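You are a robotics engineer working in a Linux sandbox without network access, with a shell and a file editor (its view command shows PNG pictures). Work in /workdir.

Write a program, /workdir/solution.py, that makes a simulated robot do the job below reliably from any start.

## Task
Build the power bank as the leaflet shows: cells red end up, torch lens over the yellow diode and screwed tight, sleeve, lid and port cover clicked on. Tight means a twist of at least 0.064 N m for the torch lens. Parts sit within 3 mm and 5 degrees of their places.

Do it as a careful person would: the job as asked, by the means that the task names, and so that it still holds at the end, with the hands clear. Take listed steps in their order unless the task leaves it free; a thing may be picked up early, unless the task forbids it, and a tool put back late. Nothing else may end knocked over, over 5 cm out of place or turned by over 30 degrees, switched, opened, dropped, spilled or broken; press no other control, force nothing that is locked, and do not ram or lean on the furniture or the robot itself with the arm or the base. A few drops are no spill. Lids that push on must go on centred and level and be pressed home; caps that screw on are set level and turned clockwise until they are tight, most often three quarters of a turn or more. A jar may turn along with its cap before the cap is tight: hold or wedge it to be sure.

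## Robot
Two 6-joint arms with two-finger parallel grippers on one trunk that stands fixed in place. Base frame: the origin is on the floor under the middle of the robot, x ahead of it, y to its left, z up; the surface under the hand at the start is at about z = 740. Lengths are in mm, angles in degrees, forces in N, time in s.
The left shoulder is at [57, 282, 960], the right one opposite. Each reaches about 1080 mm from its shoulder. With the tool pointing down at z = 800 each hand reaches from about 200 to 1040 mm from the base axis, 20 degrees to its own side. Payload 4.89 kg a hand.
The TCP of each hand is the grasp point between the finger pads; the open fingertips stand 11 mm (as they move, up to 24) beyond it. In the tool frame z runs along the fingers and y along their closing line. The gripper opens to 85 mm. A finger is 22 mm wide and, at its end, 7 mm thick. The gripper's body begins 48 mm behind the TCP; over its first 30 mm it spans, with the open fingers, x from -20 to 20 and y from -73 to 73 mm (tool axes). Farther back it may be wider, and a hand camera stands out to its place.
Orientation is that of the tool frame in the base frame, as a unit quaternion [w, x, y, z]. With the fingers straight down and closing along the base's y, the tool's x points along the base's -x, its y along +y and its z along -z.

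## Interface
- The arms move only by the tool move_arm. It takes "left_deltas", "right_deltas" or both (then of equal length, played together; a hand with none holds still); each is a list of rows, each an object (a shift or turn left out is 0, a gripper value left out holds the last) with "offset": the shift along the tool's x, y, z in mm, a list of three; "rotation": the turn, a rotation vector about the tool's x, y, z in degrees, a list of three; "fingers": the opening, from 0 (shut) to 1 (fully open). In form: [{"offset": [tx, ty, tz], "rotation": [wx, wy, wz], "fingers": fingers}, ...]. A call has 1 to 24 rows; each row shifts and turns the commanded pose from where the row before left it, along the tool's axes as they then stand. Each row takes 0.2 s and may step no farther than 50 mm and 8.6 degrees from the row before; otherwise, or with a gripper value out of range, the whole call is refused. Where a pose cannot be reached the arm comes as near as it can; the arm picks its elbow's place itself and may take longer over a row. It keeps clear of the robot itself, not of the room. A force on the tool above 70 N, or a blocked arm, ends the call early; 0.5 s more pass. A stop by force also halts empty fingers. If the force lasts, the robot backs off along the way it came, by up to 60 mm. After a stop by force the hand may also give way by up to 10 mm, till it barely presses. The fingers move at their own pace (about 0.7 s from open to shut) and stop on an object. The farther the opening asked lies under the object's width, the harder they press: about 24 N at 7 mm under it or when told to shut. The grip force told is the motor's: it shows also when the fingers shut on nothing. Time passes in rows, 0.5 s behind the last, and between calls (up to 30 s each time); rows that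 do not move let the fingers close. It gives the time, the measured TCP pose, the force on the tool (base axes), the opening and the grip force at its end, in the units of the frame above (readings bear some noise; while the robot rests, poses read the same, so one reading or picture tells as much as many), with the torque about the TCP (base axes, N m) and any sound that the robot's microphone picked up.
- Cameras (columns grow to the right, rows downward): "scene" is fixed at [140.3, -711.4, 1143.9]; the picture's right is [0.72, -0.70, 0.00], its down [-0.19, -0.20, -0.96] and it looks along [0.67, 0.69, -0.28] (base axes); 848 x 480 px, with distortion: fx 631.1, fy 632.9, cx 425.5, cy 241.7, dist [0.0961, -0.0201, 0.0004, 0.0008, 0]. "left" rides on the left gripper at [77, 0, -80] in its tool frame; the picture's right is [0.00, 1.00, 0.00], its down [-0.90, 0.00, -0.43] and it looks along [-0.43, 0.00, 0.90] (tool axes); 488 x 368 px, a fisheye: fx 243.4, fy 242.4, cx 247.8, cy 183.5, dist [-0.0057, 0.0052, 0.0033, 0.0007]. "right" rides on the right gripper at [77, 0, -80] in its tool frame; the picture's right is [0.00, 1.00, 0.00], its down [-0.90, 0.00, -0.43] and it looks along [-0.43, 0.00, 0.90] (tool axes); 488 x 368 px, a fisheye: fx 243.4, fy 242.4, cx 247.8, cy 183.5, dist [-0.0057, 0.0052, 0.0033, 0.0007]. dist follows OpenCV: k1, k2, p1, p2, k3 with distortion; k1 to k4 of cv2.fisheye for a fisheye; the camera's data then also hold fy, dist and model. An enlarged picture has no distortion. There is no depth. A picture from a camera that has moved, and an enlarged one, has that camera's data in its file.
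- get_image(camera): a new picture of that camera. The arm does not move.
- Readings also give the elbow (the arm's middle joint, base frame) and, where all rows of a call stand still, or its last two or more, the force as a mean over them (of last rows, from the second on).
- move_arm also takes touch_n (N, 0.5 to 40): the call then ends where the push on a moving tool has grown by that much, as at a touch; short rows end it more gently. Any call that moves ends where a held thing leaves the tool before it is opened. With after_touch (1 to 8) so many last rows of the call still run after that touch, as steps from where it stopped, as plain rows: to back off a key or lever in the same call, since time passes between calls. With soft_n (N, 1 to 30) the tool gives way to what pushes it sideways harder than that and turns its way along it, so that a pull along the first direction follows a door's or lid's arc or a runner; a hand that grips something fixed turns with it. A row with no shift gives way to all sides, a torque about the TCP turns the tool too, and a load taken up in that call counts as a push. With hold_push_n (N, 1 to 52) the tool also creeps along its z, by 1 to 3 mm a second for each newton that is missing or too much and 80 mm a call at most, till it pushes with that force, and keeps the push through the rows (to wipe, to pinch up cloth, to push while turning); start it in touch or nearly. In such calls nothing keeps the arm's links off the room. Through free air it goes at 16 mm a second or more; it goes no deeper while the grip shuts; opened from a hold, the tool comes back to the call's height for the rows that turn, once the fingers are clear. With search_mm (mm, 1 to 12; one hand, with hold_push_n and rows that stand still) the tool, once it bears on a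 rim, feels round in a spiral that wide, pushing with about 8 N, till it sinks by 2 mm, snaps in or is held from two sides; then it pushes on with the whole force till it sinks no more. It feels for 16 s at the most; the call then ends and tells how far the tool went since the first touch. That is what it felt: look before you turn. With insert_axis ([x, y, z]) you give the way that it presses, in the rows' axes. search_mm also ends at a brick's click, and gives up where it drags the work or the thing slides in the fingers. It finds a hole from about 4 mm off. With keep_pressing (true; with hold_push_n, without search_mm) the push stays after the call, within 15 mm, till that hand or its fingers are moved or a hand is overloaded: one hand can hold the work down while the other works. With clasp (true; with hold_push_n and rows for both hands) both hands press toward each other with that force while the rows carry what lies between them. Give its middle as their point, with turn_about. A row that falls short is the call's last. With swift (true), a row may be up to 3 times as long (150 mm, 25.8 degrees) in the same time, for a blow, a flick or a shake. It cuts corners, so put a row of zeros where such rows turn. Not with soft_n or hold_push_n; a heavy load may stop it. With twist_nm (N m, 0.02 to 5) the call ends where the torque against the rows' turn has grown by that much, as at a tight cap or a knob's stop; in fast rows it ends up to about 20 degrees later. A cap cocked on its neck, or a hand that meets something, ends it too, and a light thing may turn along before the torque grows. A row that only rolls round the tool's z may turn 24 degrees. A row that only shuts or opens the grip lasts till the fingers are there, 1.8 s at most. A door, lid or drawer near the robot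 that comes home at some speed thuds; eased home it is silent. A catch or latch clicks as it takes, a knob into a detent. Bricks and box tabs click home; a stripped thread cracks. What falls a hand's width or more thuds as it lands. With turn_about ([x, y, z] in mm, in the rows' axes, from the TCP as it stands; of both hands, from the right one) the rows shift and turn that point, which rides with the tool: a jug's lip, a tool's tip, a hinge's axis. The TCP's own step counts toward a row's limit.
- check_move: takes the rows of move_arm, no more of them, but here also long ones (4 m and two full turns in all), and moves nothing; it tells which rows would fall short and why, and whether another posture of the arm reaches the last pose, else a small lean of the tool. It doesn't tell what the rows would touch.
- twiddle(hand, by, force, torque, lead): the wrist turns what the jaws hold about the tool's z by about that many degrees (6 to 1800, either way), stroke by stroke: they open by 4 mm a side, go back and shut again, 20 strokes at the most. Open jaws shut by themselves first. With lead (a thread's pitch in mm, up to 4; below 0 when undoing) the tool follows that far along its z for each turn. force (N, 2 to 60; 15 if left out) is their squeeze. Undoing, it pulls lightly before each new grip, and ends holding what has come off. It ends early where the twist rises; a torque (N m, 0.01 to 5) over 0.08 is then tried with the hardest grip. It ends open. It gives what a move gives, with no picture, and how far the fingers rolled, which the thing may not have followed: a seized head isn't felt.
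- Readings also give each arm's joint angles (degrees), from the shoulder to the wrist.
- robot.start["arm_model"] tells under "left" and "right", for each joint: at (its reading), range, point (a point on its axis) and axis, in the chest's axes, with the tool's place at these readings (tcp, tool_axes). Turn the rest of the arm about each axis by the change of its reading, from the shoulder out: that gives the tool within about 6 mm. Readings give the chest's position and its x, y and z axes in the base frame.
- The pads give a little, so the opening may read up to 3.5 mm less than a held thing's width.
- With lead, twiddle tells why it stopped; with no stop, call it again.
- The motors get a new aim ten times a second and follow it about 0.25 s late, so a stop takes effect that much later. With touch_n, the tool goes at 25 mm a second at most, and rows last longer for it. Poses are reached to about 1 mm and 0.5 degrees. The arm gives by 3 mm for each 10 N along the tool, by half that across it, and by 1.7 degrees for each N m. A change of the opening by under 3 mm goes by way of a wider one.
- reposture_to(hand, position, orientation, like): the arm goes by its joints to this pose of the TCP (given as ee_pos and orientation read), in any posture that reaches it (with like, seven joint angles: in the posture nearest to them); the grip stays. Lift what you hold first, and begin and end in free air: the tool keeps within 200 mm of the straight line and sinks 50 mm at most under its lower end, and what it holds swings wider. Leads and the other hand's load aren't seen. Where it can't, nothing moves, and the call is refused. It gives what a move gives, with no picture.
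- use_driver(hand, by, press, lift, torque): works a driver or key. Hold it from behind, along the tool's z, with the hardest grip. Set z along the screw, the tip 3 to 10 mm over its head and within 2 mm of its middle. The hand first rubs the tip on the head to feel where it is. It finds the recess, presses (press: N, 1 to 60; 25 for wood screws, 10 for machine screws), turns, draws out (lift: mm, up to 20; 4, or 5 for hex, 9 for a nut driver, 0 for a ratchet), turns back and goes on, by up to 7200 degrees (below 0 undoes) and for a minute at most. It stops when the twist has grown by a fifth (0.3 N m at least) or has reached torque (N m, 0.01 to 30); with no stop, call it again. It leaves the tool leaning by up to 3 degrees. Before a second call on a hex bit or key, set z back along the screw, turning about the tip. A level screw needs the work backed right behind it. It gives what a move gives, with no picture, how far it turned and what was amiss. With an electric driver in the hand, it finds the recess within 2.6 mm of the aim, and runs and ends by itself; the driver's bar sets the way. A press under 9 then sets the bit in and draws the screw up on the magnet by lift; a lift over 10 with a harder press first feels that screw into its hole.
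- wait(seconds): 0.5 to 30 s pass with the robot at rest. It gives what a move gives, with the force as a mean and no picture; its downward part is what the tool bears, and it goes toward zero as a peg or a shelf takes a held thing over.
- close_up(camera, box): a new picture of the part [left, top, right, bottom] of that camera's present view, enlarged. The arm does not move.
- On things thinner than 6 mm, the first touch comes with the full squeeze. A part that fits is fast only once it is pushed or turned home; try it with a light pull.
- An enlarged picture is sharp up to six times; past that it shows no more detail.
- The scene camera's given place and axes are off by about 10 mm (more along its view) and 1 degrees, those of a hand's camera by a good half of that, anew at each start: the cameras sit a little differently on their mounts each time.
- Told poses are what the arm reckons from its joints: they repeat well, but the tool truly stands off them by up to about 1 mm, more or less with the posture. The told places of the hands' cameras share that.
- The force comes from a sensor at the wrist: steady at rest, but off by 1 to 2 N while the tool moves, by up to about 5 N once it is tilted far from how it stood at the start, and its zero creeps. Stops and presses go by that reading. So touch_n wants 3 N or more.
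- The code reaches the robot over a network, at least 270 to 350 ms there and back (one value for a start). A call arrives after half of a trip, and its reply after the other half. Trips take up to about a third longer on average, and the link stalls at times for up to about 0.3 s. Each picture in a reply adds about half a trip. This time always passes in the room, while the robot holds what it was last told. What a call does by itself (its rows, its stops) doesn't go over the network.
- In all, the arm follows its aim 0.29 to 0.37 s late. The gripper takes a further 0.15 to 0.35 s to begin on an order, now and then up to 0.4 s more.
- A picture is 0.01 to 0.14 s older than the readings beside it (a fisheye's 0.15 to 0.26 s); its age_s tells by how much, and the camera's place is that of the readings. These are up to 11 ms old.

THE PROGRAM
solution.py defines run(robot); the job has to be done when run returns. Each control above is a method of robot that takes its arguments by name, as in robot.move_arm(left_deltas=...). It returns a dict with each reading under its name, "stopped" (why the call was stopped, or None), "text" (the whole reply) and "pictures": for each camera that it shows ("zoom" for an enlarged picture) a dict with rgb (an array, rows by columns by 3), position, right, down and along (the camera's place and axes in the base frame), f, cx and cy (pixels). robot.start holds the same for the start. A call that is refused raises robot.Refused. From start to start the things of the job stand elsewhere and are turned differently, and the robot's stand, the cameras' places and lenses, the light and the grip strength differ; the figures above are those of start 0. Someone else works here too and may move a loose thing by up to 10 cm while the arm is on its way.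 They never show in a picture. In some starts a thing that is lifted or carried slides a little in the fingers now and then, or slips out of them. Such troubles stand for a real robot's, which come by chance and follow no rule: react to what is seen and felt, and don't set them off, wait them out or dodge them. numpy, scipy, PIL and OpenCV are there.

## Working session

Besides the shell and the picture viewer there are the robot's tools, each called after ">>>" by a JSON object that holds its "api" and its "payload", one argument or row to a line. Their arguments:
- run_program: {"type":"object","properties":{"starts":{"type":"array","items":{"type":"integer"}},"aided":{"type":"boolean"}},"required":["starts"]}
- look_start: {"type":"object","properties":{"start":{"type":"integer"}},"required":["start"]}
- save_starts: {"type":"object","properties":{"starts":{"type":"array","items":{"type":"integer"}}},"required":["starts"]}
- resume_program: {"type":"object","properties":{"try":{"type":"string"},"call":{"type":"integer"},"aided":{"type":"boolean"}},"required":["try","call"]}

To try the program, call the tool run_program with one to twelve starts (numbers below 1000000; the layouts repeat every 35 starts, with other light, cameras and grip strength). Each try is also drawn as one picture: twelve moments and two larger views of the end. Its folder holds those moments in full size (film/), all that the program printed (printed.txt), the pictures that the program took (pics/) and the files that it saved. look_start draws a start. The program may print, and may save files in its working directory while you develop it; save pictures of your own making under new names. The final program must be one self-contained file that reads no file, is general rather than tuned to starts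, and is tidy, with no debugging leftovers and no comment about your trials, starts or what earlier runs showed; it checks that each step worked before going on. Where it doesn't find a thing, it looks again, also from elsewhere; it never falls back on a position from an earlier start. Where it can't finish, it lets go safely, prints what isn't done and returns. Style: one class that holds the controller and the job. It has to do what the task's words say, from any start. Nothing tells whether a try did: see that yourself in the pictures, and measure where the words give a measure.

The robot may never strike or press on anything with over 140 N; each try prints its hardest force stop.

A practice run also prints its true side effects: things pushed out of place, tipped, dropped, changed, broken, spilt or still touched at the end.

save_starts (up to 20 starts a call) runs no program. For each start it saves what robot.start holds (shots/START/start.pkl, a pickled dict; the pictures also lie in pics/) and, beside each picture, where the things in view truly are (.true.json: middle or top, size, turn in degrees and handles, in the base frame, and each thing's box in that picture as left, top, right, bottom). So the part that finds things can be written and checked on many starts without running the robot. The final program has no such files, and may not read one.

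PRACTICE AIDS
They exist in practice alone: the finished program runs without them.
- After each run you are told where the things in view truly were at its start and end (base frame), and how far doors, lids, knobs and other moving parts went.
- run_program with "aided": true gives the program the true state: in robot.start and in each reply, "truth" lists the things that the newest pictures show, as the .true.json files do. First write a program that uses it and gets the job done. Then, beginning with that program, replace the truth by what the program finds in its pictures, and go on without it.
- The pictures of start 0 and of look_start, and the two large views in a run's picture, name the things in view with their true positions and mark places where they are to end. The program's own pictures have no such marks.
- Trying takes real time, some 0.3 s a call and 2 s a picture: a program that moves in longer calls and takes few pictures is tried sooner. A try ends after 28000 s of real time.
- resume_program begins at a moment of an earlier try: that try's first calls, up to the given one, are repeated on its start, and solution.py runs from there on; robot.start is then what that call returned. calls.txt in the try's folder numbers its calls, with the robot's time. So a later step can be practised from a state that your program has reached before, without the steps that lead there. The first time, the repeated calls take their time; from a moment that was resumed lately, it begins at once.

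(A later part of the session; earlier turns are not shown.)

```bash
cd /workdir; sed -n 1,430p src/f_class.py
```

```text
class PowerBankBuilder:
    """Moves the arms, keeps track of the parts and builds the power bank.

    InterruptedError ends one attempt at a step; RuntimeError ends the job.
    """

    def __init__(self, robot):
        self.robot, self.reading = robot, robot.start
        self.arms = [self.make_arm(name, side) for name, side in (("right", -1), ("left", 1))]
        self.bench = rigid(z=TABLE_HEIGHT + MAT.thickness)
        self.fixtures = NOTHING
        self.parts, self.failed_grips, self.last_seen = [], [], []
        self.sounds, self.sounds_settled, self.seats = [], 0, {}
        self.jig = self.stack = self.stack_view = None
        self.steps_done = self.pushes = 0

    def make_arm(self, name, side):
        picture = self.reading["pictures"][name]
        arm = Record(name=name, side=side, mount=np.eye(4), load=None, tare=np.zeros(3), lens=picture,
                     base=np.add(self.reading["chest position"], self.reading["arm_model"][name]["point"][0]))
        arm.aim = self.tool_pose(arm)
        arm.camera = inv(arm.aim) @ camera_pose(picture)
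        arm.home = rigid(*(arm.base + (400, -20 * side, 60))) @ FINGERS_DOWN
        return arm

    # Readings and motion

    def call(self, control, **arguments):
        try:
            self.reading = getattr(self.robot, control)(**arguments)
        except self.robot.Refused as refusal:
            raise InterruptedError(f"{control} was refused ({refusal})") from refusal
        self.listen(self.reading)

    def listen(self, reply):
        """Notes the sounds of catches: a snap as one takes, a pop as one lets go."""
        self.sounds += re.findall("snap|pop", str(reply.get("heard", "")))

    def latched(self, since):
        return self.sounds[since:][-1:] == ["snap"]

    def tool_pose(self, arm):
        w, x, y, z = self.reading[f"{arm.name}_orientation"]
        return frame(self.reading[f"{arm.name}_ee_pos"], Rotation.from_quat([x, y, z, w]).as_matrix())

    def opening(self, arm):
        return self.reading[f"{arm.name}_grip_width"]

    def force(self, arm):
        return self.reading[f"{arm.name}_wrist_force"] - arm.tare

    def twist(self, arm):
        return self.reading[f"{arm.name}_ft_torque"][2]

    def move(self, arm, route, step=45.0, rest=1, **options):
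        """Follows a route and rests at its end; tells whether nothing stopped the hand."""
        rows, reached = rows_through(arm.aim, route, step)
        rows += [{"offset": [0, 0, 0]}] * rest
        track = np.array([arm.aim, *reached])
        for first in range(0, len(rows), 24):
            self.call("move_arm", **{f"{arm.name}_deltas": rows[first:first + 24]}, **options)
            stopped = self.reading["stopped"] or any("out of reach" in key for key in self.reading)
            if stopped:
                break
        actual = self.tool_pose(arm)
        if not stopped:
            arm.aim = track[-1]
            if options or rest < 3 and abs(self.force(arm)[2]) < 3:
                error = np.r_[0.3 * (inv(arm.aim) @ actual)[:3, 3], 0.2 * turn_between(arm.aim, actual)]
                arm.aim = arm.aim @ nudge(error)
        elif "as was asked" in self.reading["text"]:
            row = np.argmin(norm((track[1:, :3, 3] + track[:-1, :3, 3]) / 2 - actual[:3, 3], axis=1))
            way = unit(track[row + 1, :3, 3] - track[row, :3, 3])
            arm.aim = shifted(track[row + 1], way * (way @ (actual[:3, 3] - track[row + 1, :3, 3])))
        else:
            arm.aim = actual
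        self.check_load(arm)
        return not stopped

    def grip(self, arm, opening):
        self.call("move_arm", **{f"{arm.name}_deltas": [{"fingers": min(opening / 85, 1.0)}]})

    def zero_force(self, arm, route=()):
        """Comes to rest in free air and counts forces from there."""
        self.move(arm, route, step=15, rest=3)
        arm.tare = arm.tare + self.force(arm)

    def check_load(self, arm):
        part = arm.load
        if part and self.opening(arm) < part.width - 3:
            arm.load, self.last_seen = None, [self.tool_pose(arm)[:3, 3]]
            self.lose(part, "left the fingers")

    def solids_of_parts(self, without=None):
        held = [arm.load for arm in self.arms] + [without]
        standing = [part for part in self.parts if not any(part is other for other in held)]
        return np.vstack([NOTHING, *map(solids_of, standing)])

    def things(self, without=None):
        """The solids of what stands on the bench."""
        return np.vstack([self.fixtures, self.solids_of_parts(without)])

    def obstacles(self, without=None):
        return np.vstack([posed(self.bench, FLOOR), self.things(without)])

    def moving_solids(self, arm, opening=None):
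        openings = [self.opening(arm), opening or self.opening(arm)]
        hand = hand_solids(max(openings), min(openings))
        return np.vstack([hand, posed(arm.load.hold, arm.load.kind.solids)]) if arm.load else hand

    def aloft(self, arm, pose, moving):
        """The pose, raised until the moving solids are clear of everything.

        A load stays low, so that it cannot fall far, as long as the places of all parts are known.
        """
        obstacles = self.obstacles()
        height = (CARRY if arm.load and not any(map(self.missing, GRIPS)) else CRUISE).height
        pose = shifted(pose, UP * max(0, self.bench[2, 3] + height - lowest(posed(pose, moving))))
        for _ in range(80):
            if clearance(posed(within_reach(arm, pose), moving), obstacles) > 12:
                break
            pose = shifted(pose, 4 * UP)
        return within_reach(arm, pose)

    def travel(self, arm, pose, opening=None):
        """Rises, sets the fingers and goes over everything to a pose, or to the nearest free one above it."""
        for other in self.arms:
            if other is not arm and pose is not arm.home and norm(other.aim[:3, 3] - other.home[:3, 3]) > 30:
                self.travel(other, other.home)
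        moving, step = self.moving_solids(arm, opening), (CARRY if arm.load else CRUISE).step
        way_up = column(arm, arm.aim, self.aloft(arm, arm.aim, moving)[2, 3] - arm.aim[2, 3])[-2::-1]
        fingers = [opening] if opening and abs(opening - self.opening(arm)) > 2 else []
        first, *middle, last = between(arm, way_up[-1], self.aloft(arm, pose, moving), step - 5)
        middle = [shifted(passed, -100 * UP) if arm.load else passed for passed in middle]
        crossing = [self.aloft(arm, passed, moving) for passed in (first, *middle, last)]
        order = np.arange(len(crossing))
        heights = np.array([passed[2, 3] for passed in crossing])
        rises = (heights - 15 * np.maximum(abs(order[:, None] - order) - 1, 0)).max(1) - heights
        ramps = [within_reach(arm, shifted(passed, rise * UP)) for passed, rise in zip(crossing, rises)]
        if not self.move(arm, way_up + fingers + ramps + crossing[-1:], step):
            raise InterruptedError(f"the {arm.name} arm was stopped on its way")

    def lower(self, arm, pose, step=5.0, touch=5.0, near=2.0):
        """Feels its way down to a pose; tells whether it came that near before it bore on something."""
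        for _ in range(8):
            if self.move(arm, column(arm, pose, max(arm.aim[2, 3] - pose[2, 3], 0)), step, rest=0, touch_n=touch):
                return True
            touched = self.tool_pose(arm)[2, 3]
            if touched < pose[2, 3] + near:
                return True
            self.move(arm, [shifted(arm.aim, -2.5 * UP)], rest=2)
            if touched - self.tool_pose(arm)[2, 3] < 1.2:
                break
        self.ease(arm, 2)
        return False

    def ease(self, arm, pull=0.0):
        """Takes the push off the tool, or pulls it up by some millimetres."""
        self.move(arm, [shifted(arm.aim, UP * (self.tool_pose(arm)[2, 3] - arm.aim[2, 3] + pull))], step=2, rest=3)

    # Looking

    def look(self, arm, point, radius):
        """A close-up of the room within a radius of a point."""
        tool, lens = self.tool_pose(arm), arm.lens
        ray = carried(inv(tool @ arm.camera @ arm.mount), point)
        middle = (lens["cx"], lens["cy"]) + lens["f"] * np.arccos(unit(ray)[2]) * unit(ray[:2])
        size, half = np.array(lens["rgb"].shape[1::-1]), max(lens["f"] * np.arctan(radius / norm(ray)), 32)
        middle = np.clip(middle, half / 2, size - half / 2)
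        box = np.r_[np.maximum(middle - half, 0), np.minimum(middle + half, size)]
        reply = self.robot.close_up(camera=arm.name, box=[int(edge) for edge in box])
        self.listen(reply)
        hand = posed(tool, np.vstack([finger_solids(self.opening(arm)), PALM]))
        view = make_view(reply["pictures"]["zoom"], arm.mount, hand)
        view.arm, view.tool = arm, tool
        return view

    def visit(self, arm, point, distance, radius, turn=0.0, tilt=-5.0, ahead=20.0):
        """Brings the camera to that distance from a point, which it sees that far ahead of the tool's axis."""
        axes = rigid(yaw=heading(point - arm.base) + turn) @ FINGERS_DOWN @ rigid(pitch=tilt)
        sight = distance * rigid(pitch=-ahead)[:3, 2]
        self.travel(arm, shifted(axes, point - carried(axes, arm.camera[:3, 3] + sight)), 85)
        return self.look(arm, point, radius)

    def nearest_arm(self, point):
        return min(self.arms, key=lambda arm: norm(point - arm.base))

    def ground(self, point):
        x, y, _ = carried(inv(self.bench), point)
        on_mat = MAT.xs[0] < x < MAT.xs[1] and MAT.ys[0] < y < MAT.ys[1]
        return self.bench[2, 3] - (0 if on_mat else MAT.thickness)

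    def settle(self, view, kind, model, pose, others):
        """Fits a loose part; one that is about level on the table, the mat or its strips is put there exactly."""
        small = not kind.period or size_of(kind) < 30
        lean, spin = 0.1 if small else 5, 1 if kind.period else 0.001
        pose = fit_model([view], model, pose, [10, 10, 1, 0.1, 0.1, 10 * spin], others, reaches=(5, 4)).pose
        fit = fit_model([view], model, pose, [10, 10, 2 if small else 6, lean, lean, 10 * spin], others)
        top, ground = carried(fit.pose, kind.height * UP), self.ground(fit.pose[:3, 3])
        level = min([ground, ground + 8] if kind.height < 3 else [ground], key=lambda z: abs(z - fit.pose[2, 3]))
        if abs(level - fit.pose[2, 3]) > (12 if small else 5) or slant(fit.pose[:3, 2]) > 7:
            return fit
        sight = view.camera[:3, 3] - top
        x, y, _ = top + sight * (level + kind.height - top[2]) / sight[2]
        resting = fit_model([view], model, rigid(x, y, level, heading(fit.pose[:3, 0])),
                            [3, 3, 0.1 if small else 0.5, 0.05, 0.05, 3 * spin], others, reaches=(1.5, 1, 0.7))
        return resting if resting.score > fit.score - (0.2 if small else 0.1) else fit

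    def detect(self, view, kind, guess, radius, others, count=3):
        """Loose parts of a kind that a picture shows near the guess, the surest first."""
        fits = [self.settle(view, kind, model, pose, others) for model in kind.looks
                for pose in propose(view, model, guess, radius, np.arange(0, kind.period or 1, 4), count)]
        return sorted((fit for fit in fits if fit.score > GOOD_SCORE), key=merit, reverse=True)

    def measure(self, view, kind, guess, spread, others, radius=6, least=0.4, needed=GOOD_SCORE):
        """The pose of a part that is known to be near the guess, or None if the picture does not show it there."""
        spread = np.multiply(spread, [1, 1, 1, 1, 1, 1 if kind.period else 0.001])
        fits = [fit_model([view], model, pose, spread, others, least=least) for model in kind.looks
                for pose in [guess, *propose(view, model, guess, radius, (-4, 0, 4) if kind.period else (0,), 1)]]
        near = [fit for fit in fits if (abs((inv(guess) @ fit.pose)[:2, 3]) < 5 * spread[:2]).all()]
        best = max(near, key=merit, default=None)
        return best.pose if best and best.score > needed else None

    def find_jig(self):
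        arm, kind = self.arms[0], KINDS["jig"]
        for x, y in itertools.product((880, 760, 1000), (-40, 130, -210)):
            guess = rigid(x, y, self.bench[2, 3])
            view = self.visit(arm, guess[:3, 3], 380, 200)
            for depth in CAMERA_DEPTHS:
                for fit in self.detect(view, kind, shifted(guess, depth * UP), 160, NOTHING):
                    self.jig = Record(kind=kind, pose=fit.pose, fitted=True)
                    self.parts.append(self.jig)
                    return
        raise RuntimeError("the jig was not found")

    def sight_jig(self, view):
        """Where the jig seems to stand to a camera that is not calibrated yet, if it sees most of it."""
        model, sight = self.jig.kind.looks[0], unit(self.jig.pose[:3, 3] - view.camera[:3, 3])
        fits = [fit_model([view], model, pose, [10, 10, 10, 2, 2, 3], NOTHING) for depth in CAMERA_DEPTHS
                for pose in propose(view, model, shifted(self.jig.pose, depth * sight), 45, (-4, 0, 4), 1)]
        best = max(fits, key=merit, default=None)
        return best.pose if best and min(best.score, best.visible) > GOOD_SCORE else None

    def calibrate(self, arm, distance):
        """Finds how the camera really sits on the hand from several views of the jig; tells whether they agree."""
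        jig, model = self.jig, self.jig.kind.looks[0]
        sides = ((0, 0, 25), (45, 15, 38), (80, -12, 15), (20, -25, 5), (-45, 15, 38), (-80, -12, 15), (-20, -25, 5))
        views = [self.visit(arm, jig.pose[:3, 3], distance, 0.45 * distance, *side) for side in sides]
        sightings = [(view, pose) for view, pose in zip(views, map(self.sight_jig, views)) if pose is not None]
        if len(sightings) < 4:
            return False
        corners = np.array([(x, y, 0) for x in (-65, 65) for y in (-33, 33)])
        start = rigid(*jig.pose[:2, 3], self.bench[2, 3], heading(jig.pose[:3, 0]))

        def mismatch(change):
            true = carried(start @ nudge(change[:6]), corners)
            gaps = [carried(view.camera @ nudge(change[6:]) @ inv(view.camera) @ pose, corners) - true
                    for view, pose in sightings]
            return np.r_[np.ravel(gaps), change / (20, 20, 0.3, 0.01, 0.01, 5, 8, 8, 8, 1, 1, 1)]

        change = least_squares(mismatch, least_squares(mismatch, np.zeros(12)).x, loss="cauchy").x
        for view in views:
            view.camera = view.camera @ nudge(change[6:])
        fit = fit_model(views, model, start @ nudge(change[:6]), [5, 5, 0.3, 0.05, 0.05, 2], NOTHING,
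                        [5, 5, 5, 1, 1, 1], reaches=(3, 2, 1.5, 1, 1, 0.7, 0.7, 0.7))
        if fit.score < GOOD_SCORE:
            return False
        arm.mount = arm.mount @ nudge(change[6:]) @ fit.mount
        self.bench = rigid(*fit.pose[:2, 3], self.bench[2, 3], heading(fit.pose[:3, 0]) % 180 - 90)
        self.stack = jig.pose = self.bench @ rigid(yaw=-90)
        self.fixtures = posed(self.bench, np.vstack([STANDS, SIGNS, AROUND_TRAYS]))
        return True

    # Finding the parts

    def missing(self, name):
        return sum(step.name == name for step in STEPS) - sum(part.kind.name == name for part in self.parts)

    def loose(self, kind):
        return [part for part in self.parts if part.kind is kind and not part.fitted]

    def forget(self, part):
        self.parts = [other for other in self.parts if other is not part]

    def add_sightings(self, views):
        """Takes up those of the missing parts that the views show, the large ones first."""
        for kind in sorted((KINDS[name] for name in GRIPS if self.missing(name)), key=size_of, reverse=True):
            others = self.obstacles()
            fits = [fit for view in views
                    for fit in self.detect(view, kind, view.middle, 160, others, 14 if kind.name == "cell" else 3)]
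            for fit in sorted(fits, key=merit, reverse=True):
                taken = np.vstack([posed(self.bench, np.vstack([FLOOR, SIGNS, AROUND_TRAYS])), self.solids_of_parts()])
                overlap = -clearance(posed(fit.pose, kind.solids), taken)
                if self.missing(kind.name) and overlap < 0.8 * min(kind.height, 6):
                    self.parts.append(Record(kind=kind, pose=fit.pose, model=None, fitted=False))

    def overlook(self, x, y, turn):
        """A wide view of the bench around a point."""
        middle = self.bench @ rigid(x, y)
        view = self.visit(self.nearest_arm(middle[:3, 3]), middle[:3, 3], 330, 165, turn)
        view.middle = middle
        return view

    def survey(self):
        for spots in SURVEYS:
            if any(self.missing(name) for name in GRIPS):
                self.add_sightings([self.overlook(*spot) for spot in spots])

    def levelled(self, kind, pose):
        """The pose at rest on the ground, if a part is that near to it. Round parts get their x turned down."""
        if not kind.period and 30 < slant(pose[:3, 2]) < 170:
            pose = pose @ rigid(yaw=heading(-pose[2, :3]))
        turn = max(UPRIGHT + ON_END + ON_SIDE + UPSIDE_DOWN, key=lambda turn: turn[2, :3] @ pose[2, :3])
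        middle, tilt = middle_of(kind, pose), np.radians(slant(turn[2, :3], pose[2, :3]))
        level = rigid(*middle[:2], self.ground(middle), heading((pose @ inv(turn))[:3, 0])) @ resting(kind, turn)
        return level if np.hypot(norm(middle_of(kind, level) - middle), size_of(kind) * tilt) < 3 else pose

    def likeliest(self, part, fits, count, play):
        """The best fits that differ from each other and in which a part rests on something, within that play.

        A fit may reach farther into other parts, which it may have nudged, and into the room around the trays.
        """
        kind, chosen = part.kind, []
        supports = [posed(self.bench, solids) for solids in (FLOOR, np.vstack([STANDS, SIGNS]), AROUND_TRAYS)]
        supports, deepest = supports + [self.solids_of_parts(part)], (play, min(play, 7), 25, 13)
        for fit in sorted(fits, key=lambda fit: -fit.merit):
            middle = middle_of(kind, fit.pose)
            gaps = np.array([clearance(posed(fit.pose, kind.solids), support) for support in supports])
            new = all(norm(middle - middle_of(kind, other.pose)) > 6 or slant(fit.pose[:3, 2], other.pose[:3, 2]) > 15
                      for other in chosen)
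            if len(chosen) < count and new and gaps.min() < play and (-gaps < deepest).all():
                chosen.append(fit)
        return chosen

    def examine(self, views, part):
        """How a part, lying any way up near where it was thought to be, best fits several pictures at once."""
        kind, others, middle = part.kind, self.things(part), middle_of(part.kind, part.pose)
        ground = rigid(*middle[:2], max(self.ground(middle), lowest(solids_of(part)) - 12))
        singles = [fit for view in views for fit in glimpses(view, kind, [ground], 25, others)]
        fits = [fit_freely(views, kind, start.model, start.pose, others, (8, 6, 4, 3, 2, 1.5, 1, 1))
                for start in self.likeliest(part, singles, 16, 20)]
        fits += [fit_freely(views, kind, model, pose, others, (4, 3, 2, 1.5, 1, 1))
                 for model in kind.models for pose in (part.pose, part.pose @ rigid(yaw=180))]
        fit = first_of(self.likeliest(part, fits, 1, 6))
        if fit and not kind.period and 80 < slant(fit.pose[:3, 2]) < 100:
            fit.score = score_if_rocking(views, fit, others)
        return fit

    def inspect(self, arm, part):
        """Looks from several sides how a part lies; tells whether it is about where it was thought to be.

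        Where the hand has come away empty before, it takes a better likeness to believe it.
        """
        middle, radius = middle_of(part.kind, part.pose), max(size_of(part.kind) + 30, 60)
        sides = ((-100, 0, 10), (-50, -5, 20), (0, -5, 20), (50, -5, 20), (100, 0, 10))
        fit = self.examine([self.visit(arm, middle, 220, radius, *side) for side in sides], part)
        doubt = 0.03 * sum(norm(failed[:2, 3] - middle[:2]) < 30 for failed in self.failed_grips)
        if not fit or fit.score < FAIR_SCORE + doubt:
            return False
        part.pose, part.model = self.levelled(part.kind, fit.pose), fit.model
        return True

    def search(self, kind, spots):
        """Looks over spots of the bench for a missing part, and closely at whatever resembles it."""
        part, inspected = Record(kind=kind, fitted=False), []
        for spot in spots:
            view = self.overlook(*spot)
            grounds = [shifted(view.middle, height * UP) for height in (0, 25, 70)]
            fits = glimpses(view, kind, grounds, 160, self.things())
            for fit in self.likeliest(part, fits, 3, 20):
                part.pose, middle = fit.pose, middle_of(kind, fit.pose)
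                if fit.score > FAINT_SCORE and all(norm(middle - other) > 15 for other in inspected):
                    inspected.append(middle)
                    if self.inspect(self.nearest_arm(middle), part):
                        self.parts.append(part)
                        return

    def retrieve(self, kind):
        """Looks for a part that was just lost; when no other one is left, all over the bench."""
        if self.last_seen and self.missing(kind.name):
            points = carried(inv(self.bench), self.last_seen)
            self.search(kind, [(x, y, turn) for turn in (0, 60, -60) for x, y, _ in points])
        self.last_seen = []
        if not self.loose(kind):
            self.search(kind, SEARCH + FAR_SEARCH)
        if not self.loose(kind):
            raise RuntimeError(f"the {kind.name} was not found")

    # Planning

    def easiest(self, arm, tools, solids, obstacles, like, rise, spare):
        """The cost and the pose of that tool pose to which the arm comes down most easily.

        Its last way, so high, has to be straight, with that much stretch to spare.
        """
        ranked, best = [], (np.inf, None)
        for tool in downward(tools):
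            joints = posture(arm, tool)
            slack = min(joints.slack, posture(arm, shifted(tool, rise * UP)).slack)
            if slack >= spare and abs(joints.roll) < 168 and joints.height > -60:
                rolling = abs(joints.roll) + (0 if like is None else abs(joints.roll - posture(arm, like).roll))
                failures = sum(norm(tool[:3, 3] - failed[:3, 3]) < 10 and abs(tool[:3, 1] @ failed[:3, 1]) > 0.94
                               for failed in self.failed_grips)
                stretch = max(15 - slack, 0) / 5 + norm(tool[:3, 3] - arm.base) / 100
                ranked.append((rolling / 60 + stretch + 8 * failures, tool))
        for cost, tool in sorted(ranked, key=lambda entry: entry[0]):
            if cost < best[0]:
                way = np.vstack([posed(pose, solids) for pose in column(arm, tool, 75)])
                gap = clearance(way, obstacles, 8)
                cost += 3 * max(3 - gap, 0) + (8 - gap) / 3 if gap > 0.2 else np.inf
                best = (cost, tool) if cost < best[0] else best
        return best

    def way_to_pick(self, arm, part, grasp, poses, like=None, spare=2):
        obstacles = np.vstack([posed(self.bench, FLOOR), posed(rigid(z=6 * grasp.scrapes), self.things(part))])
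        hand = hand_solids(grasp.opening, grasp.width)
        return self.easiest(arm, poses @ grasp.tool, hand, obstacles, like, 20, spare)

    def way_to_place(self, arm, part, grasp, places, fitting, spare=2):
        rise = 5 + fitting * max(step.lead for step in STEPS if step.name == part.kind.name)
        fingers = NOTHING if fitting else posed(rigid(z=-3.5), finger_solids(grasp.width + 14, grasp.width))
        return self.easiest(arm, placing_tools(places, grasp.hold), np.vstack([HAND_BODY, fingers]),
                            self.obstacles(part), arm.aim, rise, spare)

    def plan(self, part, places, fitting):
        """The handiest arm and grasp to bring a part to one of the places, or None."""
        best, poses = Record(cost=np.inf), same_poses(part.kind, part.pose)
        if not part.kind.period and 30 < slant(part.pose[:3, 2]) < 150:
            poses = [part.pose @ rigid(yaw=yaw) for yaw in ((0, 180) if slant(part.pose[:3, 2]) < 60 else (0,))]
        suitable = [grasp for grasp in grasps(part, fitting) if len(placing_tools(places, grasp.hold))]
```

```bash
cd /workdir; sed -n 430,844p src/f_class.py
```

```text
        suitable = [grasp for grasp in grasps(part, fitting) if len(placing_tools(places, grasp.hold))]
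        for grasp, arm in itertools.product(suitable, self.arms):
            cost = grasp.cost + 2 * (not self.stack_view or self.stack_view.arm is not arm)
            if (cost + 12 < best.cost and self.way_to_pick(arm, part, grasp, poses, None, 4)[1] is not None
                    and clearance(hand_solids(grasp.width + 2), posed(grasp.hold, part.kind.solids)) > 0):
                place_cost, place = self.way_to_place(arm, part, grasp, places, fitting, 6)
                if cost + place_cost + 6 < best.cost:
                    pick_cost, pick = self.way_to_pick(arm, part, grasp, poses, place, 4)
                    cost += place_cost + pick_cost
                    if cost < best.cost:
                        best = Record(cost=cost, part=part, arm=arm, grasp=grasp, pick=pick, place=place)
        return best if best.cost < np.inf else None

    def places_aside(self, kind):
        """Lists of places on the table with room for the fingers, from upright ones to overturned ones."""
        others = np.vstack([solids_of(part) for part in self.parts])
        spots = [self.bench @ rigid(x, y, -MAT.thickness) for x, y in PUT_DOWN_SPOTS]
        spots = [spot for spot in spots if clearance(posed(spot, post(2 * size_of(kind) + 30, 0, 80)), others) > 0]
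        steep = TOPPLING if kind.height < 3 else ON_RIDGE if kind.name == "port cover" else ON_END
        ways = [UPRIGHT, LEANING if kind.height < 20 else [], steep, ON_SIDE + UPSIDE_DOWN]
        return [np.array([spot @ rigid(yaw=yaw) @ resting(kind, turn)
                          for turn in turns for spot in spots[:3] for yaw in range(0, 360, 30)])
                for turns in ways if turns and spots]

    def ways_out(self, part):
        """Level shifts that bring a part, past everything, to where the fingers have room; the shortest first."""
        kind, others, middle = part.kind, self.things(part), middle_of(part.kind, part.pose)
        length, width = 2 * kind.solids[:, 12:14].max(0)
        for distance, skew, angle in itertools.product(range(25, 110, 12), (0, 12, -12), range(0, 360, 90)):
            shift = distance * rigid(yaw=heading(part.pose[:3, 0]) + angle + skew)[:3, 0]
            way = np.vstack([posed(rigid(*share * shift[:2], 2) @ part.pose, kind.solids)
                             for share in np.linspace(0.1, 1, 10)])
            end = rigid(*(middle + shift)[:2], self.ground(middle), heading(part.pose[:3, 0]))
            room = max(clearance(posed(end, slab(30, width + 28, 2, 40, x * length)), self.obstacles(part))
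                       for x in (-0.35, 0, 0.35))
            if self.ground(middle + shift) <= self.ground(middle) and clearance(way, others) > -2 and room > 1:
                yield shift

    def plan_pushing(self, part, place):
        """How the shut fingers can push a flat part into its place, if that is near, or else into the open."""
        kind, middle = part.kind, middle_of(part.kind, part.pose)
        if not kind.period or kind.height > 30 or abs(part.pose[2, 2]) < 0.8:
            return None
        home = (middle_of(kind, place) - middle) * (1, 1, 0)
        shifts, climb = ([home], 4 * UP) if norm(home) < 25 else (self.ways_out(part), 0 * UP)
        for shift in shifts:
            ahead, stroke = unit(shift), shift + 8 * unit(shift)
            obstacles = np.vstack([posed(rigid(*-share * stroke - climb), self.things(part))
                                   for share in np.linspace(0, 1, 5)])
            depth = min(kind.solids[:, 12:14].max(0) / (abs(ahead @ part.pose[:3, :2]) + 1e-6))
            for aside, arm in itertools.product((0, 5, -5, 10, -10), self.arms):
                rim = aside * np.cross(UP, ahead) - depth * ahead
                rim = middle + rim - UP * (rim @ part.pose[:3, 2] / part.pose[2, 2] + kind.height / 2 + 2.5)
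                spot = rim - 15 * ahead
                spot[2] = max(spot[2], self.ground(middle), self.ground(spot))
                tools = [rigid(*spot, heading(ahead) + yaw) @ FINGERS_DOWN @ rigid(pitch=tilt)
                         @ rigid(11 * np.sign(tilt), z=-finger_length(0))
                         for yaw in (90, -90) for tilt in (0, 8, -8, 16, -16, 24, -24)]
                tools = [tool for tool in tools if posture(arm, shifted(tool, stroke)).slack > 3]
                _, tool = self.easiest(arm, np.reshape(tools, (-1, 4, 4)), hand_solids(0), obstacles, None, 20, 3)
                if tool is not None:
                    return Record(part=part, arm=arm, tool=tool, shift=shift, stroke=stroke)
        return None

    # Handling

    def glance(self, arm, part):
        """Tells whether one picture shows the part where it was thought to be, and corrects its pose."""
        kind = part.kind
        view = self.look(arm, middle_of(kind, part.pose), size_of(kind) + 18)
        if part.model:
            fit = fit_model([view], part.model, part.pose, [0.5] * 6, self.things(part), reaches=(2, 1.5, 1, 1))
            pose = self.levelled(kind, fit.pose) if fit.score > FAIR_SCORE else None
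        else:
            pose = first_of(fit.pose for fit in self.detect(view, kind, part.pose, 12, self.obstacles(part), 2))
        if pose is not None:
            part.pose = pose
        return pose is not None

    def pick(self, plan):
        """Looks at the part once more and takes it."""
        arm, part, grasp = plan.arm, plan.part, plan.grasp
        self.travel(arm, plan.pick, grasp.opening)
        in_sight = self.glance(arm, part)
        if not in_sight and not self.inspect(arm, part):
            self.lose(part, "was not where it had been seen")
        part.pose = nearest(same_poses(part.kind, part.pose), plan.pick @ inv(grasp.tool))
        _, tool = self.way_to_pick(arm, part, grasp, [part.pose])
        if tool is None:
            raise InterruptedError(f"the {part.kind.name} needs another grasp")
        if not in_sight:
            self.travel(arm, tool, grasp.opening)
        self.failed_grips.append(tool)
        if not self.lower(arm, tool):
            self.lose(part, "could not be reached")
        if grasp.scrapes:
            self.lower(arm, shifted(tool, -5 * UP), 1, 3, near=10)
        self.grip(arm, 0)
        if abs(self.opening(arm) - grasp.width) > 3:
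            self.let_go(arm, max(grasp.opening, self.opening(arm) + 8))
            self.lose(part, "was not caught")
        self.failed_grips.pop()
        arm.load, part.hold, part.width, part.model = part, grasp.hold, grasp.width, None

    def lose(self, part, reason):
        self.forget(part)
        self.last_seen.append(part.pose[:3, 3])
        raise InterruptedError(f"the {part.kind.name} {reason}")

    def let_go(self, arm, opening):
        if arm.load:
            arm.load.pose, arm.load = self.tool_pose(arm) @ arm.load.hold, None
        self.move(arm, [opening, *column(arm, arm.aim, 30)[:1]], step=10, rest=0)

    def measure_hold(self, arm):
        """Looks how the part lies in the fingers; tells whether it could be seen."""
        part, tool = arm.load, self.tool_pose(arm)
        guess, others = tool @ part.hold, self.obstacles()
        view = self.look(arm, carried(guess, part.kind.height / 2 * UP), size_of(part.kind) + 12)
        spread = [3, 0.5, 1, 0.5, 3, 1] if size_of(part.kind) > 30 else [3, 0.5, 0.3, 0.3, 0.3, 1]
        pose = self.measure(view, part.kind, guess, spread, others, 10, 0.2, FAIR_SCORE)
        if pose is not None:
            part.hold = inv(tool) @ pose
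        return pose is not None

    def put_aside(self, arm):
        """Puts the held part on a free place of the table, as near to upright as the hand can turn it."""
        part = arm.load
        tool = first_of(self.way_to_place(arm, part, part, places, False)[1] for places in self.places_aside(part.kind))
        if tool is None:
            raise RuntimeError(f"there is no room to put the {part.kind.name} down")
        place = tool @ part.hold
        self.travel(arm, tool)
        self.lower(arm, shifted(tool, 10 * UP))
        self.lower(arm, shifted(tool, -8 * UP), 1.5, 3, near=30)
        self.let_go(arm, part.width + 14)
        part.pose = place
        if slant(place[:3, 2]) > 1 and not self.inspect(arm, part):
            self.lose(part, "did not stay where it was put")

    def push(self, plan):
        """Pushes a part along; the fingers climb by small steps over a rim that is in their way."""
        arm, part, ahead = plan.arm, plan.part, unit(plan.shift)
        self.pushes += 1
        self.travel(arm, plan.tool, 1)
        if self.lower(arm, shifted(plan.tool, 3 * UP)):
            self.lower(arm, shifted(plan.tool, -2 * UP), 1, 3, near=10)
            end = shifted(arm.aim, plan.stroke)
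            for _ in range(10):
                if self.move(arm, [end], step=3, touch_n=8):
                    break
                end = shifted(end, 0.7 * UP)
                self.move(arm, [shifted(arm.aim, (end[2, 3] - arm.aim[2, 3]) * UP - 3 * ahead)])
            self.move(arm, [shifted(arm.aim, 4 * (UP - ahead))])
            part.pose = shifted(part.pose, plan.shift)
        if not self.inspect(arm, part):
            self.lose(part, "did not go where it was pushed")

    def sight_stack(self, step, plan):
        """Measures the part that the next one goes on, with the hand turned as it will be for fitting it."""
        arm, kind, view = plan.arm, step.on, self.stack_view
        guess = self.stack @ rigid(z=LEVELS[kind.name])
        top = carried(guess, kind.height * UP)
        fresh = view and view.arm is arm and norm(turn_between(view.tool, plan.place)) < 45
        for turn in (None, 40, -40):
            if turn:
                view = self.visit(arm, top, 190, 85, turn)
            elif not fresh:
                self.travel(arm, shifted(plan.place, 60 * UP), 85)
                view = self.stack_view = self.look(arm, top, 85)
            pose = self.measure(view, kind, guess, [2, 2, 0.7, 0.3, 0.3, 1], grown(self.obstacles(), -1), 4)
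            if pose is not None:
                self.stack = rigid(*pose[:2, 3], self.bench[2, 3], heading(pose[:3, 0]))
                return
        self.stack_view, self.last_seen = None, [top]
        raise InterruptedError(f"the {kind.name} was not seen in its place")

    def insert(self, arm, step, place):
        """Slides the held part into its place, feeling around where it catches."""
        part = arm.load
        if not self.measure_hold(arm):
            raise InterruptedError(f"the {step.name} was not seen in the fingers")
        _, tool = self.way_to_place(arm, part, part, [place], True)
        if tool is None:
            raise InterruptedError(f"the {step.name} lies badly in the fingers")
        tips = lowest(posed(tool, finger_solids(self.opening(arm))))
        tool = shifted(tool, UP * max(place[2, 3] + step.ledge - tips, 0))
        entry = shifted(tool, UP * (step.lead + 3))
        self.zero_force(arm, column(arm, entry, max(arm.aim[2, 3] - entry[2, 3], 0)))
        beyond = 0 if step.falls else 3
        play = 2 + (THREAD_LENGTH if step.screws else 3 if step.clicks else 0)
        for x, y in FEELING:
            if self.lower(arm, shifted(tool, (x, y, -beyond)), 3 if step.lead > 20 else 2, 3, beyond + play):
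                return
        raise InterruptedError(f"the {step.name} did not go in")

    def click_home(self, arm, step, since):
        """Presses, giving way sideways, until the catch takes; tells whether it bears a pull or was heard to take."""
        for _ in range(20):
            force = self.force(arm)
            if self.latched(since) and force[2] > 2 or force[2] > step.clicks:
                break
            self.move(arm, [shifted(arm.aim, (0.1 * force[0], 0.1 * force[1], -1.5))], rest=3)
        if not step.pull:
            return self.latched(since)
        self.ease(arm)
        resting = arm.aim
        self.ease(arm, step.pull)
        holds = self.force(arm)[2] < -3
        self.move(arm, [resting], step=2, rest=2)
        return holds

    def screw_on(self, arm):
        """Runs the lens down its thread and tells whether it came to the measured twist.

        The grip stays light, since a hard one can lever the sleeve out of its catch.
        """
        part, since = arm.load, len(self.sounds)
        part.pose, arm.load = self.tool_pose(arm) @ part.hold, None
        self.grip(arm, part.width + 8)
        for _ in range(5):
            self.call("twiddle", hand=arm.name, by=500, torque=0.04, lead=THREAD_PITCH, force=8)
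            if self.reading["stopped"]:
                break
        arm.aim = self.tool_pose(arm)
        if "pop" in self.sounds[since:]:
            return False
        self.move(arm, [arm.aim @ rigid(yaw=min(posture(arm, arm.aim).roll + 60, 0))], rest=6)
        slack = self.twist(arm)
        self.grip(arm, part.width - 5.5)
        before = 0.0
        for _ in range(30):
            self.move(arm, [arm.aim @ rigid(yaw=3)], rest=5)
            twist = self.twist(arm) - slack
            if min(before, twist) > LENS_TORQUE or twist > 1.4 * LENS_TORQUE:
                return True
            before = twist
        return False

    def reseat(self, step):
        """Grips a clicked part as it was gripped before and presses it home; tells whether it holds."""
        arm, tool, width = self.seats[step.name]
        self.travel(arm, tool, width + 16)
        if not self.lower(arm, tool):
            return False
        self.zero_force(arm)
        since = len(self.sounds)
        self.grip(arm, 0)
        holds = self.click_home(arm, step, since) or not step.pull
        self.let_go(arm, width + 12)
        return holds

    def secure(self):
        """Goes over the clicked parts for as long as a catch is heard to let go."""
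        for _ in range(5):
            since = len(self.sounds)
            if "pop" not in self.sounds[self.sounds_settled:]:
                return
            self.stack_view = None
            if all(self.reseat(step) for step in STEPS[:self.steps_done] if step.clicks):
                self.sounds_settled = since
        raise RuntimeError("the case does not stay shut")

    def confirm(self, arm, part, place):
        """Looks whether the part sits in its place."""
        kind, top = part.kind, carried(self.stack, (place[2, 3] - self.stack[2, 3] + part.kind.height) * UP)
        self.travel(arm, shifted(arm.aim, 35 * UP), 85)
        view = self.stack_view = self.look(arm, top, 85)
        spread = [2, 2, 2, 2, 2, 2] if kind.period else [2, 2, 0.5, 0.1, 0.1, 1]
        for turn in (40, -40, None):
            pose = self.measure(view, kind, place, spread, grown(self.obstacles(part), -1))
            if pose is not None and sits(kind, pose, place):
                part.pose = pose
                return
            if turn:
                view = self.visit(arm, top, 190, 85, turn)
        self.lose(part, "was not seen to sit right")

    # The job

    def fasten(self, arm, step, since):
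        """Clicks or screws the held part on where its step says so, and lets go of it.

        A part whose catch has not been heard at all stays in the hand, to be set in anew.
        """
        width, fast = arm.load.width, True
        if step.clicks:
            fast = self.click_home(arm, step, since)
            self.seats[step.name] = arm, self.tool_pose(arm), width
        if step.screws:
            fast = self.screw_on(arm)
        if fast or step.screws or self.sounds[since:]:
            self.let_go(arm, width + 12)
        if not fast:
            raise InterruptedError(f"the {step.name} is not fast yet")

    def fit(self, step, plan):
        arm, part = plan.arm, plan.part
        self.sight_stack(step, plan)
        self.pick(plan)
        place = nearest(same_poses(part.kind, self.stack @ step.offset), plan.place @ part.hold)
        self.travel(arm, place @ inv(part.hold))
        since, self.stack_view = len(self.sounds), None
        self.insert(arm, step, place)
        self.fasten(arm, step, since)
        part.pose = place
        self.confirm(arm, part, place)
        part.fitted = True

    def adopt(self, step, part, places):
        """Finishes a step whose part has turned out to be in its place already."""
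        self.stack_view = None
        if step.clicks or step.screws:
            plan = self.plan(part, places, True)
            if not plan:
                raise RuntimeError(f"the {step.name} cannot be gripped in its place")
            since = len(self.sounds)
            self.pick(plan)
            self.fasten(plan.arm, step, since)
        part.fitted = True

    def plan_aside(self, parts):
        return first_of(self.plan(part, places, False) for places in self.places_aside(parts[0].kind) for part in parts)

    def rearrange(self, parts, place):
        """Brings one of the parts to where it can be taken better, or else takes a neighbour away."""
        plan = self.plan_aside(parts)
        pushing = not plan and self.pushes < 4 and first_of(self.plan_pushing(part, place) for part in parts)
        if pushing:
            self.push(pushing)
            return
        around = sorted((clearance(solids_of(part), solids_of(other), 90), number)
                        for part in parts for number, other in enumerate(self.parts)
                        if not other.fitted and other.kind is not part.kind)
        for gap, number in around:
            if not plan and gap < 90:
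                plan = self.plan_aside([self.parts[number]])
        if not plan:
            self.failed_grips.append(parts[0].pose)
            self.lose(parts[0], "cannot be gripped where it lies")
        self.pick(plan)
        self.put_aside(plan.arm)

    def attempt(self, step):
        """Fits the step's part, or else makes it easier to fit; tells whether the step is done."""
        kind = KINDS[step.name]
        places = same_poses(kind, self.stack @ step.offset)
        loose = sorted(self.loose(kind), key=lambda part: norm(part.pose[:3, 3] - self.stack[:3, 3]))
        on_stack = [part for part in loose if clearance(solids_of(part), posed(self.stack, OVER_THE_JIG)) < 0]
        for part in on_stack:
            if sits(kind, part.pose, places[0], 5 if step.clicks or step.screws else 2.7):
                self.adopt(step, part, places)
                return True
        handy = [part for part in loose if not on_stack and (kind.period or slant(part.pose[:3, 2]) < 8)]
        plan = first_of(self.plan(part, places, True) for part in handy)
        if plan:
            self.fit(step, plan)
            return True
        self.rearrange(on_stack or loose, places[0])
        return False

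    def empty_hands(self):
        for arm in self.arms:
            if arm.load:
                self.put_aside(arm)

    def carry_out(self, step):
        self.failed_grips, self.pushes = [], 0
        for _ in range(ATTEMPTS):
            try:
                self.empty_hands()
                self.secure()
                self.retrieve(KINDS[step.name])
                if self.attempt(step):
                    return
            except InterruptedError as trouble:
                print(f"Trying again: {trouble}.")
        raise RuntimeError(f"the {step.name} could not be fitted")

    def prepare(self):
        for arm in self.arms:
            self.travel(arm, arm.home)
        self.find_jig()
        for arm in self.arms:
            if not any(self.calibrate(arm, distance) for distance in (210, 260, 310)):
                raise RuntimeError(f"the {arm.name} camera could not be calibrated")
        self.survey()

    def withdraw(self):
        """Puts down what the hands hold and takes them clear of the bench."""
        for _ in range(3):
            try:
                self.empty_hands()
                for arm in self.arms:
                    self.travel(arm, arm.home)
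                return
            except (RuntimeError, InterruptedError) as trouble:
                print(f"While withdrawing: {trouble}.")

    def build(self):
        try:
            self.prepare()
            for step in STEPS[self.steps_done:]:
                self.carry_out(step)
                self.steps_done += 1
            self.secure()
            print("The power bank is built.")
        except (RuntimeError, InterruptedError) as trouble:
            left = [step.name for step in STEPS[self.steps_done:]] or ["the last check of the catches"]
            print(f"Stopped: {trouble}. Not done: {', '.join(left)}.")
        self.withdraw()


def run(robot):
    PowerBankBuilder(robot).build()
```

```bash
cd /workdir; ls runs | tail -20; cat runs/062_start243/printed.txt | head -30; wc -l runs/062_start243/calls.txt; tail -260 runs/062_start243/calls.txt | cut -c1-200
```

```text
061_start232
061_start233
061_start234
061_start235
062_start226
062_start236
062_start237
062_start238
062_start239
062_start240
062_start241
062_start242
062_start243
062_start244
062_start245
062_start246
063_start243
064_start238
065_start238
066_start243
Trying again: the sleeve is not fast yet.
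The power bank is built.
348 runs/062_start243/calls.txt
89 232.5 s close_up
90 236.8 s move_arm
91 237.1 s close_up
92 240.0 s move_arm
93 241.7 s move_arm
94 246.7 s move_arm
95 247.0 s close_up
96 249.8 s move_arm
97 252.5 s move_arm
98 254.7 s move_arm
99 257.6 s move_arm
100 257.9 s close_up
101 261.8 s move_arm
102 262.1 s close_up
103 265.0 s move_arm
104 266.9 s move_arm
105 272.1 s move_arm
106 272.4 s close_up
107 275.1 s move_arm
108 277.8 s move_arm
109 280.1 s move_arm
110 283.0 s move_arm
111 283.3 s close_up
112 287.5 s move_arm
113 287.9 s close_up
114 290.8 s move_arm
115 292.5 s move_arm
116 298.3 s move_arm
117 299.4 s move_arm
118 299.7 s close_up
119 302.4 s move_arm
120 305.1 s move_arm
121 307.2 s move_arm
122 310.4 s move_arm
123 310.7 s close_up
124 315.2 s move_arm
125 315.5 s close_up
126 318.5 s move_arm
127 320.0 s move_arm
128 325.8 s move_arm
129 327.3 s move_arm
130 327.6 s close_up
131 330.3 s move_arm
132 333.1 s move_arm
133 335.2 s move_arm
134 338.1 s move_arm
135 338.4 s close_up
136 343.0 s move_arm
137 343.3 s close_up
138 346.2 s move_arm
139 348.0 s move_arm
140 353.5 s move_arm
141 353.8 s close_up
142 356.5 s move_arm
143 359.2 s move_arm
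144 361.5 s move_arm
145 364.2 s move_arm
146 364.5 s close_up
147 368.8 s move_arm
148 369.2 s close_up
149 372.1 s move_arm
150 373.8 s move_arm
151 379.7 s move_arm
152 380.8 s move_arm
153 381.1 s close_up
154 383.9 s move_arm
155 386.6 s move_arm
156 388.8 s move_arm
157 391.5 s move_arm
158 391.8 s close_up
159 396.2 s move_arm
160 396.5 s close_up
161 399.5 s move_arm
162 401.2 s move_arm
163 407.0 s move_arm
164 408.5 s move_arm
165 408.8 s close_up
166 411.6 s move_arm
167 413.8 s move_arm
168 415.3 s move_arm
169 417.1 s move_arm
170 419.5 s move_arm
171 422.6 s move_arm
172 422.9 s close_up
173 427.7 s move_arm
174 428.1 s close_up
175 431.0 s move_arm
176 432.5 s move_arm
177 438.3 s move_arm
178 440.4 s move_arm
179 440.8 s close_up
180 443.5 s move_arm
181 446.2 s move_arm
182 448.3 s move_arm
183 451.2 s move_arm
184 451.6 s close_up
185 456.5 s move_arm
186 456.8 s close_up
187 459.7 s move_arm
188 461.4 s move_arm
189 467.2 s move_arm
190 469.9 s move_arm
191 470.3 s close_up
192 473.0 s move_arm
193 475.7 s move_arm
194 477.8 s move_arm
195 480.8 s move_arm
196 481.1 s close_up
197 485.4 s move_arm
198 485.7 s close_up
199 490.1 s move_arm
200 490.4 s close_up
201 495.9 s move_arm
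202 498.2 s move_arm
203 504.1 s move_arm
204 506.6 s move_arm
205 506.9 s close_up
206 509.1 s move_arm
207 511.9 s move_arm
208 514.2 s move_arm
209 516.8 s move_arm
210 517.1 s close_up
211 521.6 s move_arm
212 521.9 s close_up
213 526.4 s move_arm
214 528.7 s move_arm
215 534.5 s move_arm
216 536.4 s move_arm
217 536.7 s close_up
218 538.9 s move_arm
219 541.3 s move_arm
220 543.4 s move_arm
221 546.1 s move_arm
222 546.5 s close_up
223 550.4 s move_arm
224 550.7 s close_up
225 555.3 s move_arm
226 556.8 s move_arm
227 561.4 s move_arm
228 561.7 s close_up
229 563.8 s move_arm
230 566.4 s move_arm
231 568.5 s move_arm
232 571.3 s move_arm
233 571.6 s close_up
234 576.3 s move_arm
235 581.4 s move_arm
236 581.8 s close_up
237 584.9 s move_arm
238 587.1 s move_arm
239 592.9 s move_arm
240 594.2 s move_arm
241 596.2 s move_arm
242 599.0 s move_arm
243 601.1 s move_arm
244 605.3 s move_arm
245 610.4 s move_arm
246 610.8 s close_up
247 613.9 s move_arm
248 616.2 s move_arm
249 622.0 s move_arm
250 623.6 s move_arm
251 623.9 s close_up
252 626.0 s move_arm
253 631.8 s move_arm
254 633.7 s move_arm
255 635.4 s move_arm
256 637.1 s move_arm
257 639.0 s move_arm
258 640.9 s move_arm
259 642.7 s move_arm
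260 645.2 s move_arm
261 647.4 s move_arm
262 647.7 s close_up
263 650.9 s move_arm
264 653.2 s move_arm
265 654.9 s move_arm
266 656.6 s move_arm
267 658.3 s move_arm
268 660.0 s move_arm
269 661.7 s move_arm
270 663.4 s move_arm
271 665.1 s move_arm
272 666.9 s move_arm
273 669.8 s move_arm
274 671.7 s move_arm
275 673.4 s move_arm
276 675.5 s move_arm
277 680.3 s move_arm
278 686.2 s move_arm
279 686.5 s close_up
280 690.0 s move_arm
281 690.4 s close_up
282 695.1 s move_arm
283 697.5 s move_arm
284 702.3 s move_arm
285 702.6 s close_up
286 704.7 s move_arm
287 707.1 s move_arm
288 708.8 s move_arm
289 710.5 s move_arm
290 712.2 s move_arm
291 713.9 s move_arm
292 715.5 s move_arm
293 717.3 s move_arm
294 719.0 s move_arm
295 720.7 s move_arm
296 722.4 s move_arm
297 724.1 s move_arm
298 725.8 s move_arm
299 728.9 s move_arm
300 730.8 s move_arm
301 732.5 s move_arm
302 734.6 s move_arm
303 737.2 s move_arm
304 737.5 s close_up
305 742.8 s move_arm
306 747.7 s move_arm
307 748.0 s close_up
308 752.4 s move_arm
309 752.7 s close_up
310 757.2 s move_arm
311 758.7 s move_arm
312 763.9 s move_arm
313 764.2 s close_up
314 766.4 s move_arm
315 768.5 s move_arm
316 770.0 s move_arm
317 801.1 s twiddle
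318 840.5 s twiddle
319 854.8 s twiddle
320 857.9 s move_arm
321 859.6 s move_arm
322 861.8 s move_arm
323 863.9 s move_arm
324 866.0 s move_arm
325 868.1 s move_arm
326 870.3 s move_arm
327 872.4 s move_arm
328 874.5 s move_arm
329 876.6 s move_arm
330 879.7 s move_arm
331 880.0 s close_up
332 883.8 s move_arm
333 884.2 s close_up
334 890.1 s move_arm
335 890.4 s close_up
336 895.0 s move_arm
337 896.7 s move_arm
338 902.5 s move_arm
339 906.3 s move_arm
340 906.6 s close_up
341 908.6 s move_arm
342 910.9 s move_arm
343 912.5 s move_arm
344 914.7 s move_arm
345 917.6 s move_arm
346 918.0 s close_up
347 922.6 s move_arm
348 924.6 s move_arm
```

```bash
cd /workdir; cat dev/probe.py; cat dev/wrapper_solution.py | head -120; cat dev/clicks.py
```

```text
import sys,pickle,glob
sys.path.insert(0,'/workdir/dev')
from core import *
np.set_printoptions(precision=2,suppress=True,linewidth=160)
def run(robot):
    s0=pickle.load(open(sorted(glob.glob('/workdir/shots/*/start.pkl'))[0],'rb'))
    pics={}; T=[]
    for c in ('right','left','scene'):
        r=robot.get_image(camera=c); pics.update(r['pictures']); t=r.get('truth') or []; T+=t if isinstance(t,list) else t.get('things',[])
    st=dict(robot.wait(seconds=0.5)); st['pictures']=pics; st['arm_model']=s0['arm_model']; st.setdefault('chest position',s0['chest position'])
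    b=PowerBankBuilder(Record(start=st)); b.robot=robot
    t={x['name']:np.array(x['centre'],float) for x in T}
    for n in t:
        if any(k in n for k in('lid','lens','cover','sleeve','bottom')): print(n,t[n])
    mid=t['case sleeve']; b.bench=rigid(mid[0],mid[1],748); b.stack=b.bench@rigid(yaw=-90)
    b.parts=[Record(kind=KINDS[n],pose=b.stack@[s for s in STEPS if s.name==n][0].offset,fitted=True) for n in('sleeve','lid','torch lens','port cover')]
    b.missing=lambda n:0
    for name,width in(('torch lens',25),):
        part=[p for p in b.parts if p.kind.name==name][0]
        g=grasps(part,True)[0]; arm,tool=[(a,t) for a in b.arms for t in [b.way_to_pick(a,part,g,same_poses(part.kind,part.pose))[1]] if t is not None][0]
        b.travel(arm,tool,g.opening); print(name,'reached',b.lower(arm,tool)); b.zero_force(arm); t0=b.twist(arm); z0=b.tool_pose(arm)[2,3]
        b.grip(arm,width-5.5); rest=arm.aim
        F=[]
        for k in range(8):
            b.move(arm,[shifted(arm.aim,1.0*UP)],rest=4); F.append((round(b.tool_pose(arm)[2,3]-z0,1),round(b.force(arm)[2],1)))
            if F[-1][1]<-7: break
        print('rise,pull',np.array(F).tolist(),b.sounds); r=robot.get_image(camera='scene'); r2=robot.get_image(camera=arm.name); print({x['name']:x['centre'] for q in(r,r2) for x in (q['truth'] if isinstance(q['truth'],list) else q['truth']['things']) if any(k in x['name'] for k in('lid','lens','cover','sleeve','bottom','holder'))}); b.move(arm,[rest],rest=3); print(b.sounds)
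        if name=='torch lens':
            tw=[]; y0=b.tool_pose(arm)
            for k in range(8):
                b.move(arm,[arm.aim@rigid(yaw=1)],rest=6); tw.append((round(turn_between(y0,b.tool_pose(arm))[2],1),round(b.twist(arm)-t0,3)))
                if tw[-1][1]>0.1: break
            print('turn,twist',np.array(tw).tolist(),b.sounds); b.move(arm,[rest],rest=3)
        pass; b.move(arm,[rest],rest=3); b.let_go(arm,width+14)
    b.travel(arm,arm.home)
import sys; sys.path.insert(0,'/workdir/dev')
import wrap
def run(robot):
    wrap.main(robot)
import sys,glob,re
for f in sorted(sum([glob.glob(f'/workdir/runs/{p}*/log.txt') for p in sys.argv[1:]],[])):
    step='';out=[];cur=''
    for l in open(f):
        m=re.search(r'===== STEP \d+ (.*?) at',l)
        if m: step=m.group(1); 
        if step not in('sleeve','lid','torch lens','port cover'): continue
        if m: out.append('\n     '+step.upper()+':'); continue
        if 'TROUBLE' in l: out.append('!'+l.strip()[8:40]); continue
        h=re.search(r"'heard': (.*?)[}]",l); F=re.search(r' F \[(.*?)\]',l)
        if not F: continue
        fz=float(F.group(1).replace(',',' ').split()[2]); who=l.split()[3]
        snd=''.join(x[0].upper() for x in re.findall('snap|pop',h.group(1))) if h else ''
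        if who.endswith('click_home') : out.append(f'{fz:.0f}{snd}')
        elif 'click_home>ease' in who: out.append(f'e{fz:.1f}{snd}')
        elif 'zero_force' in who: out.append(f'z{fz:.1f}{snd}')
        elif snd: out.append(f'[{who.split(">")[-1]} {snd}]')
    print(f.split('/')[-2],' '.join(out))
```

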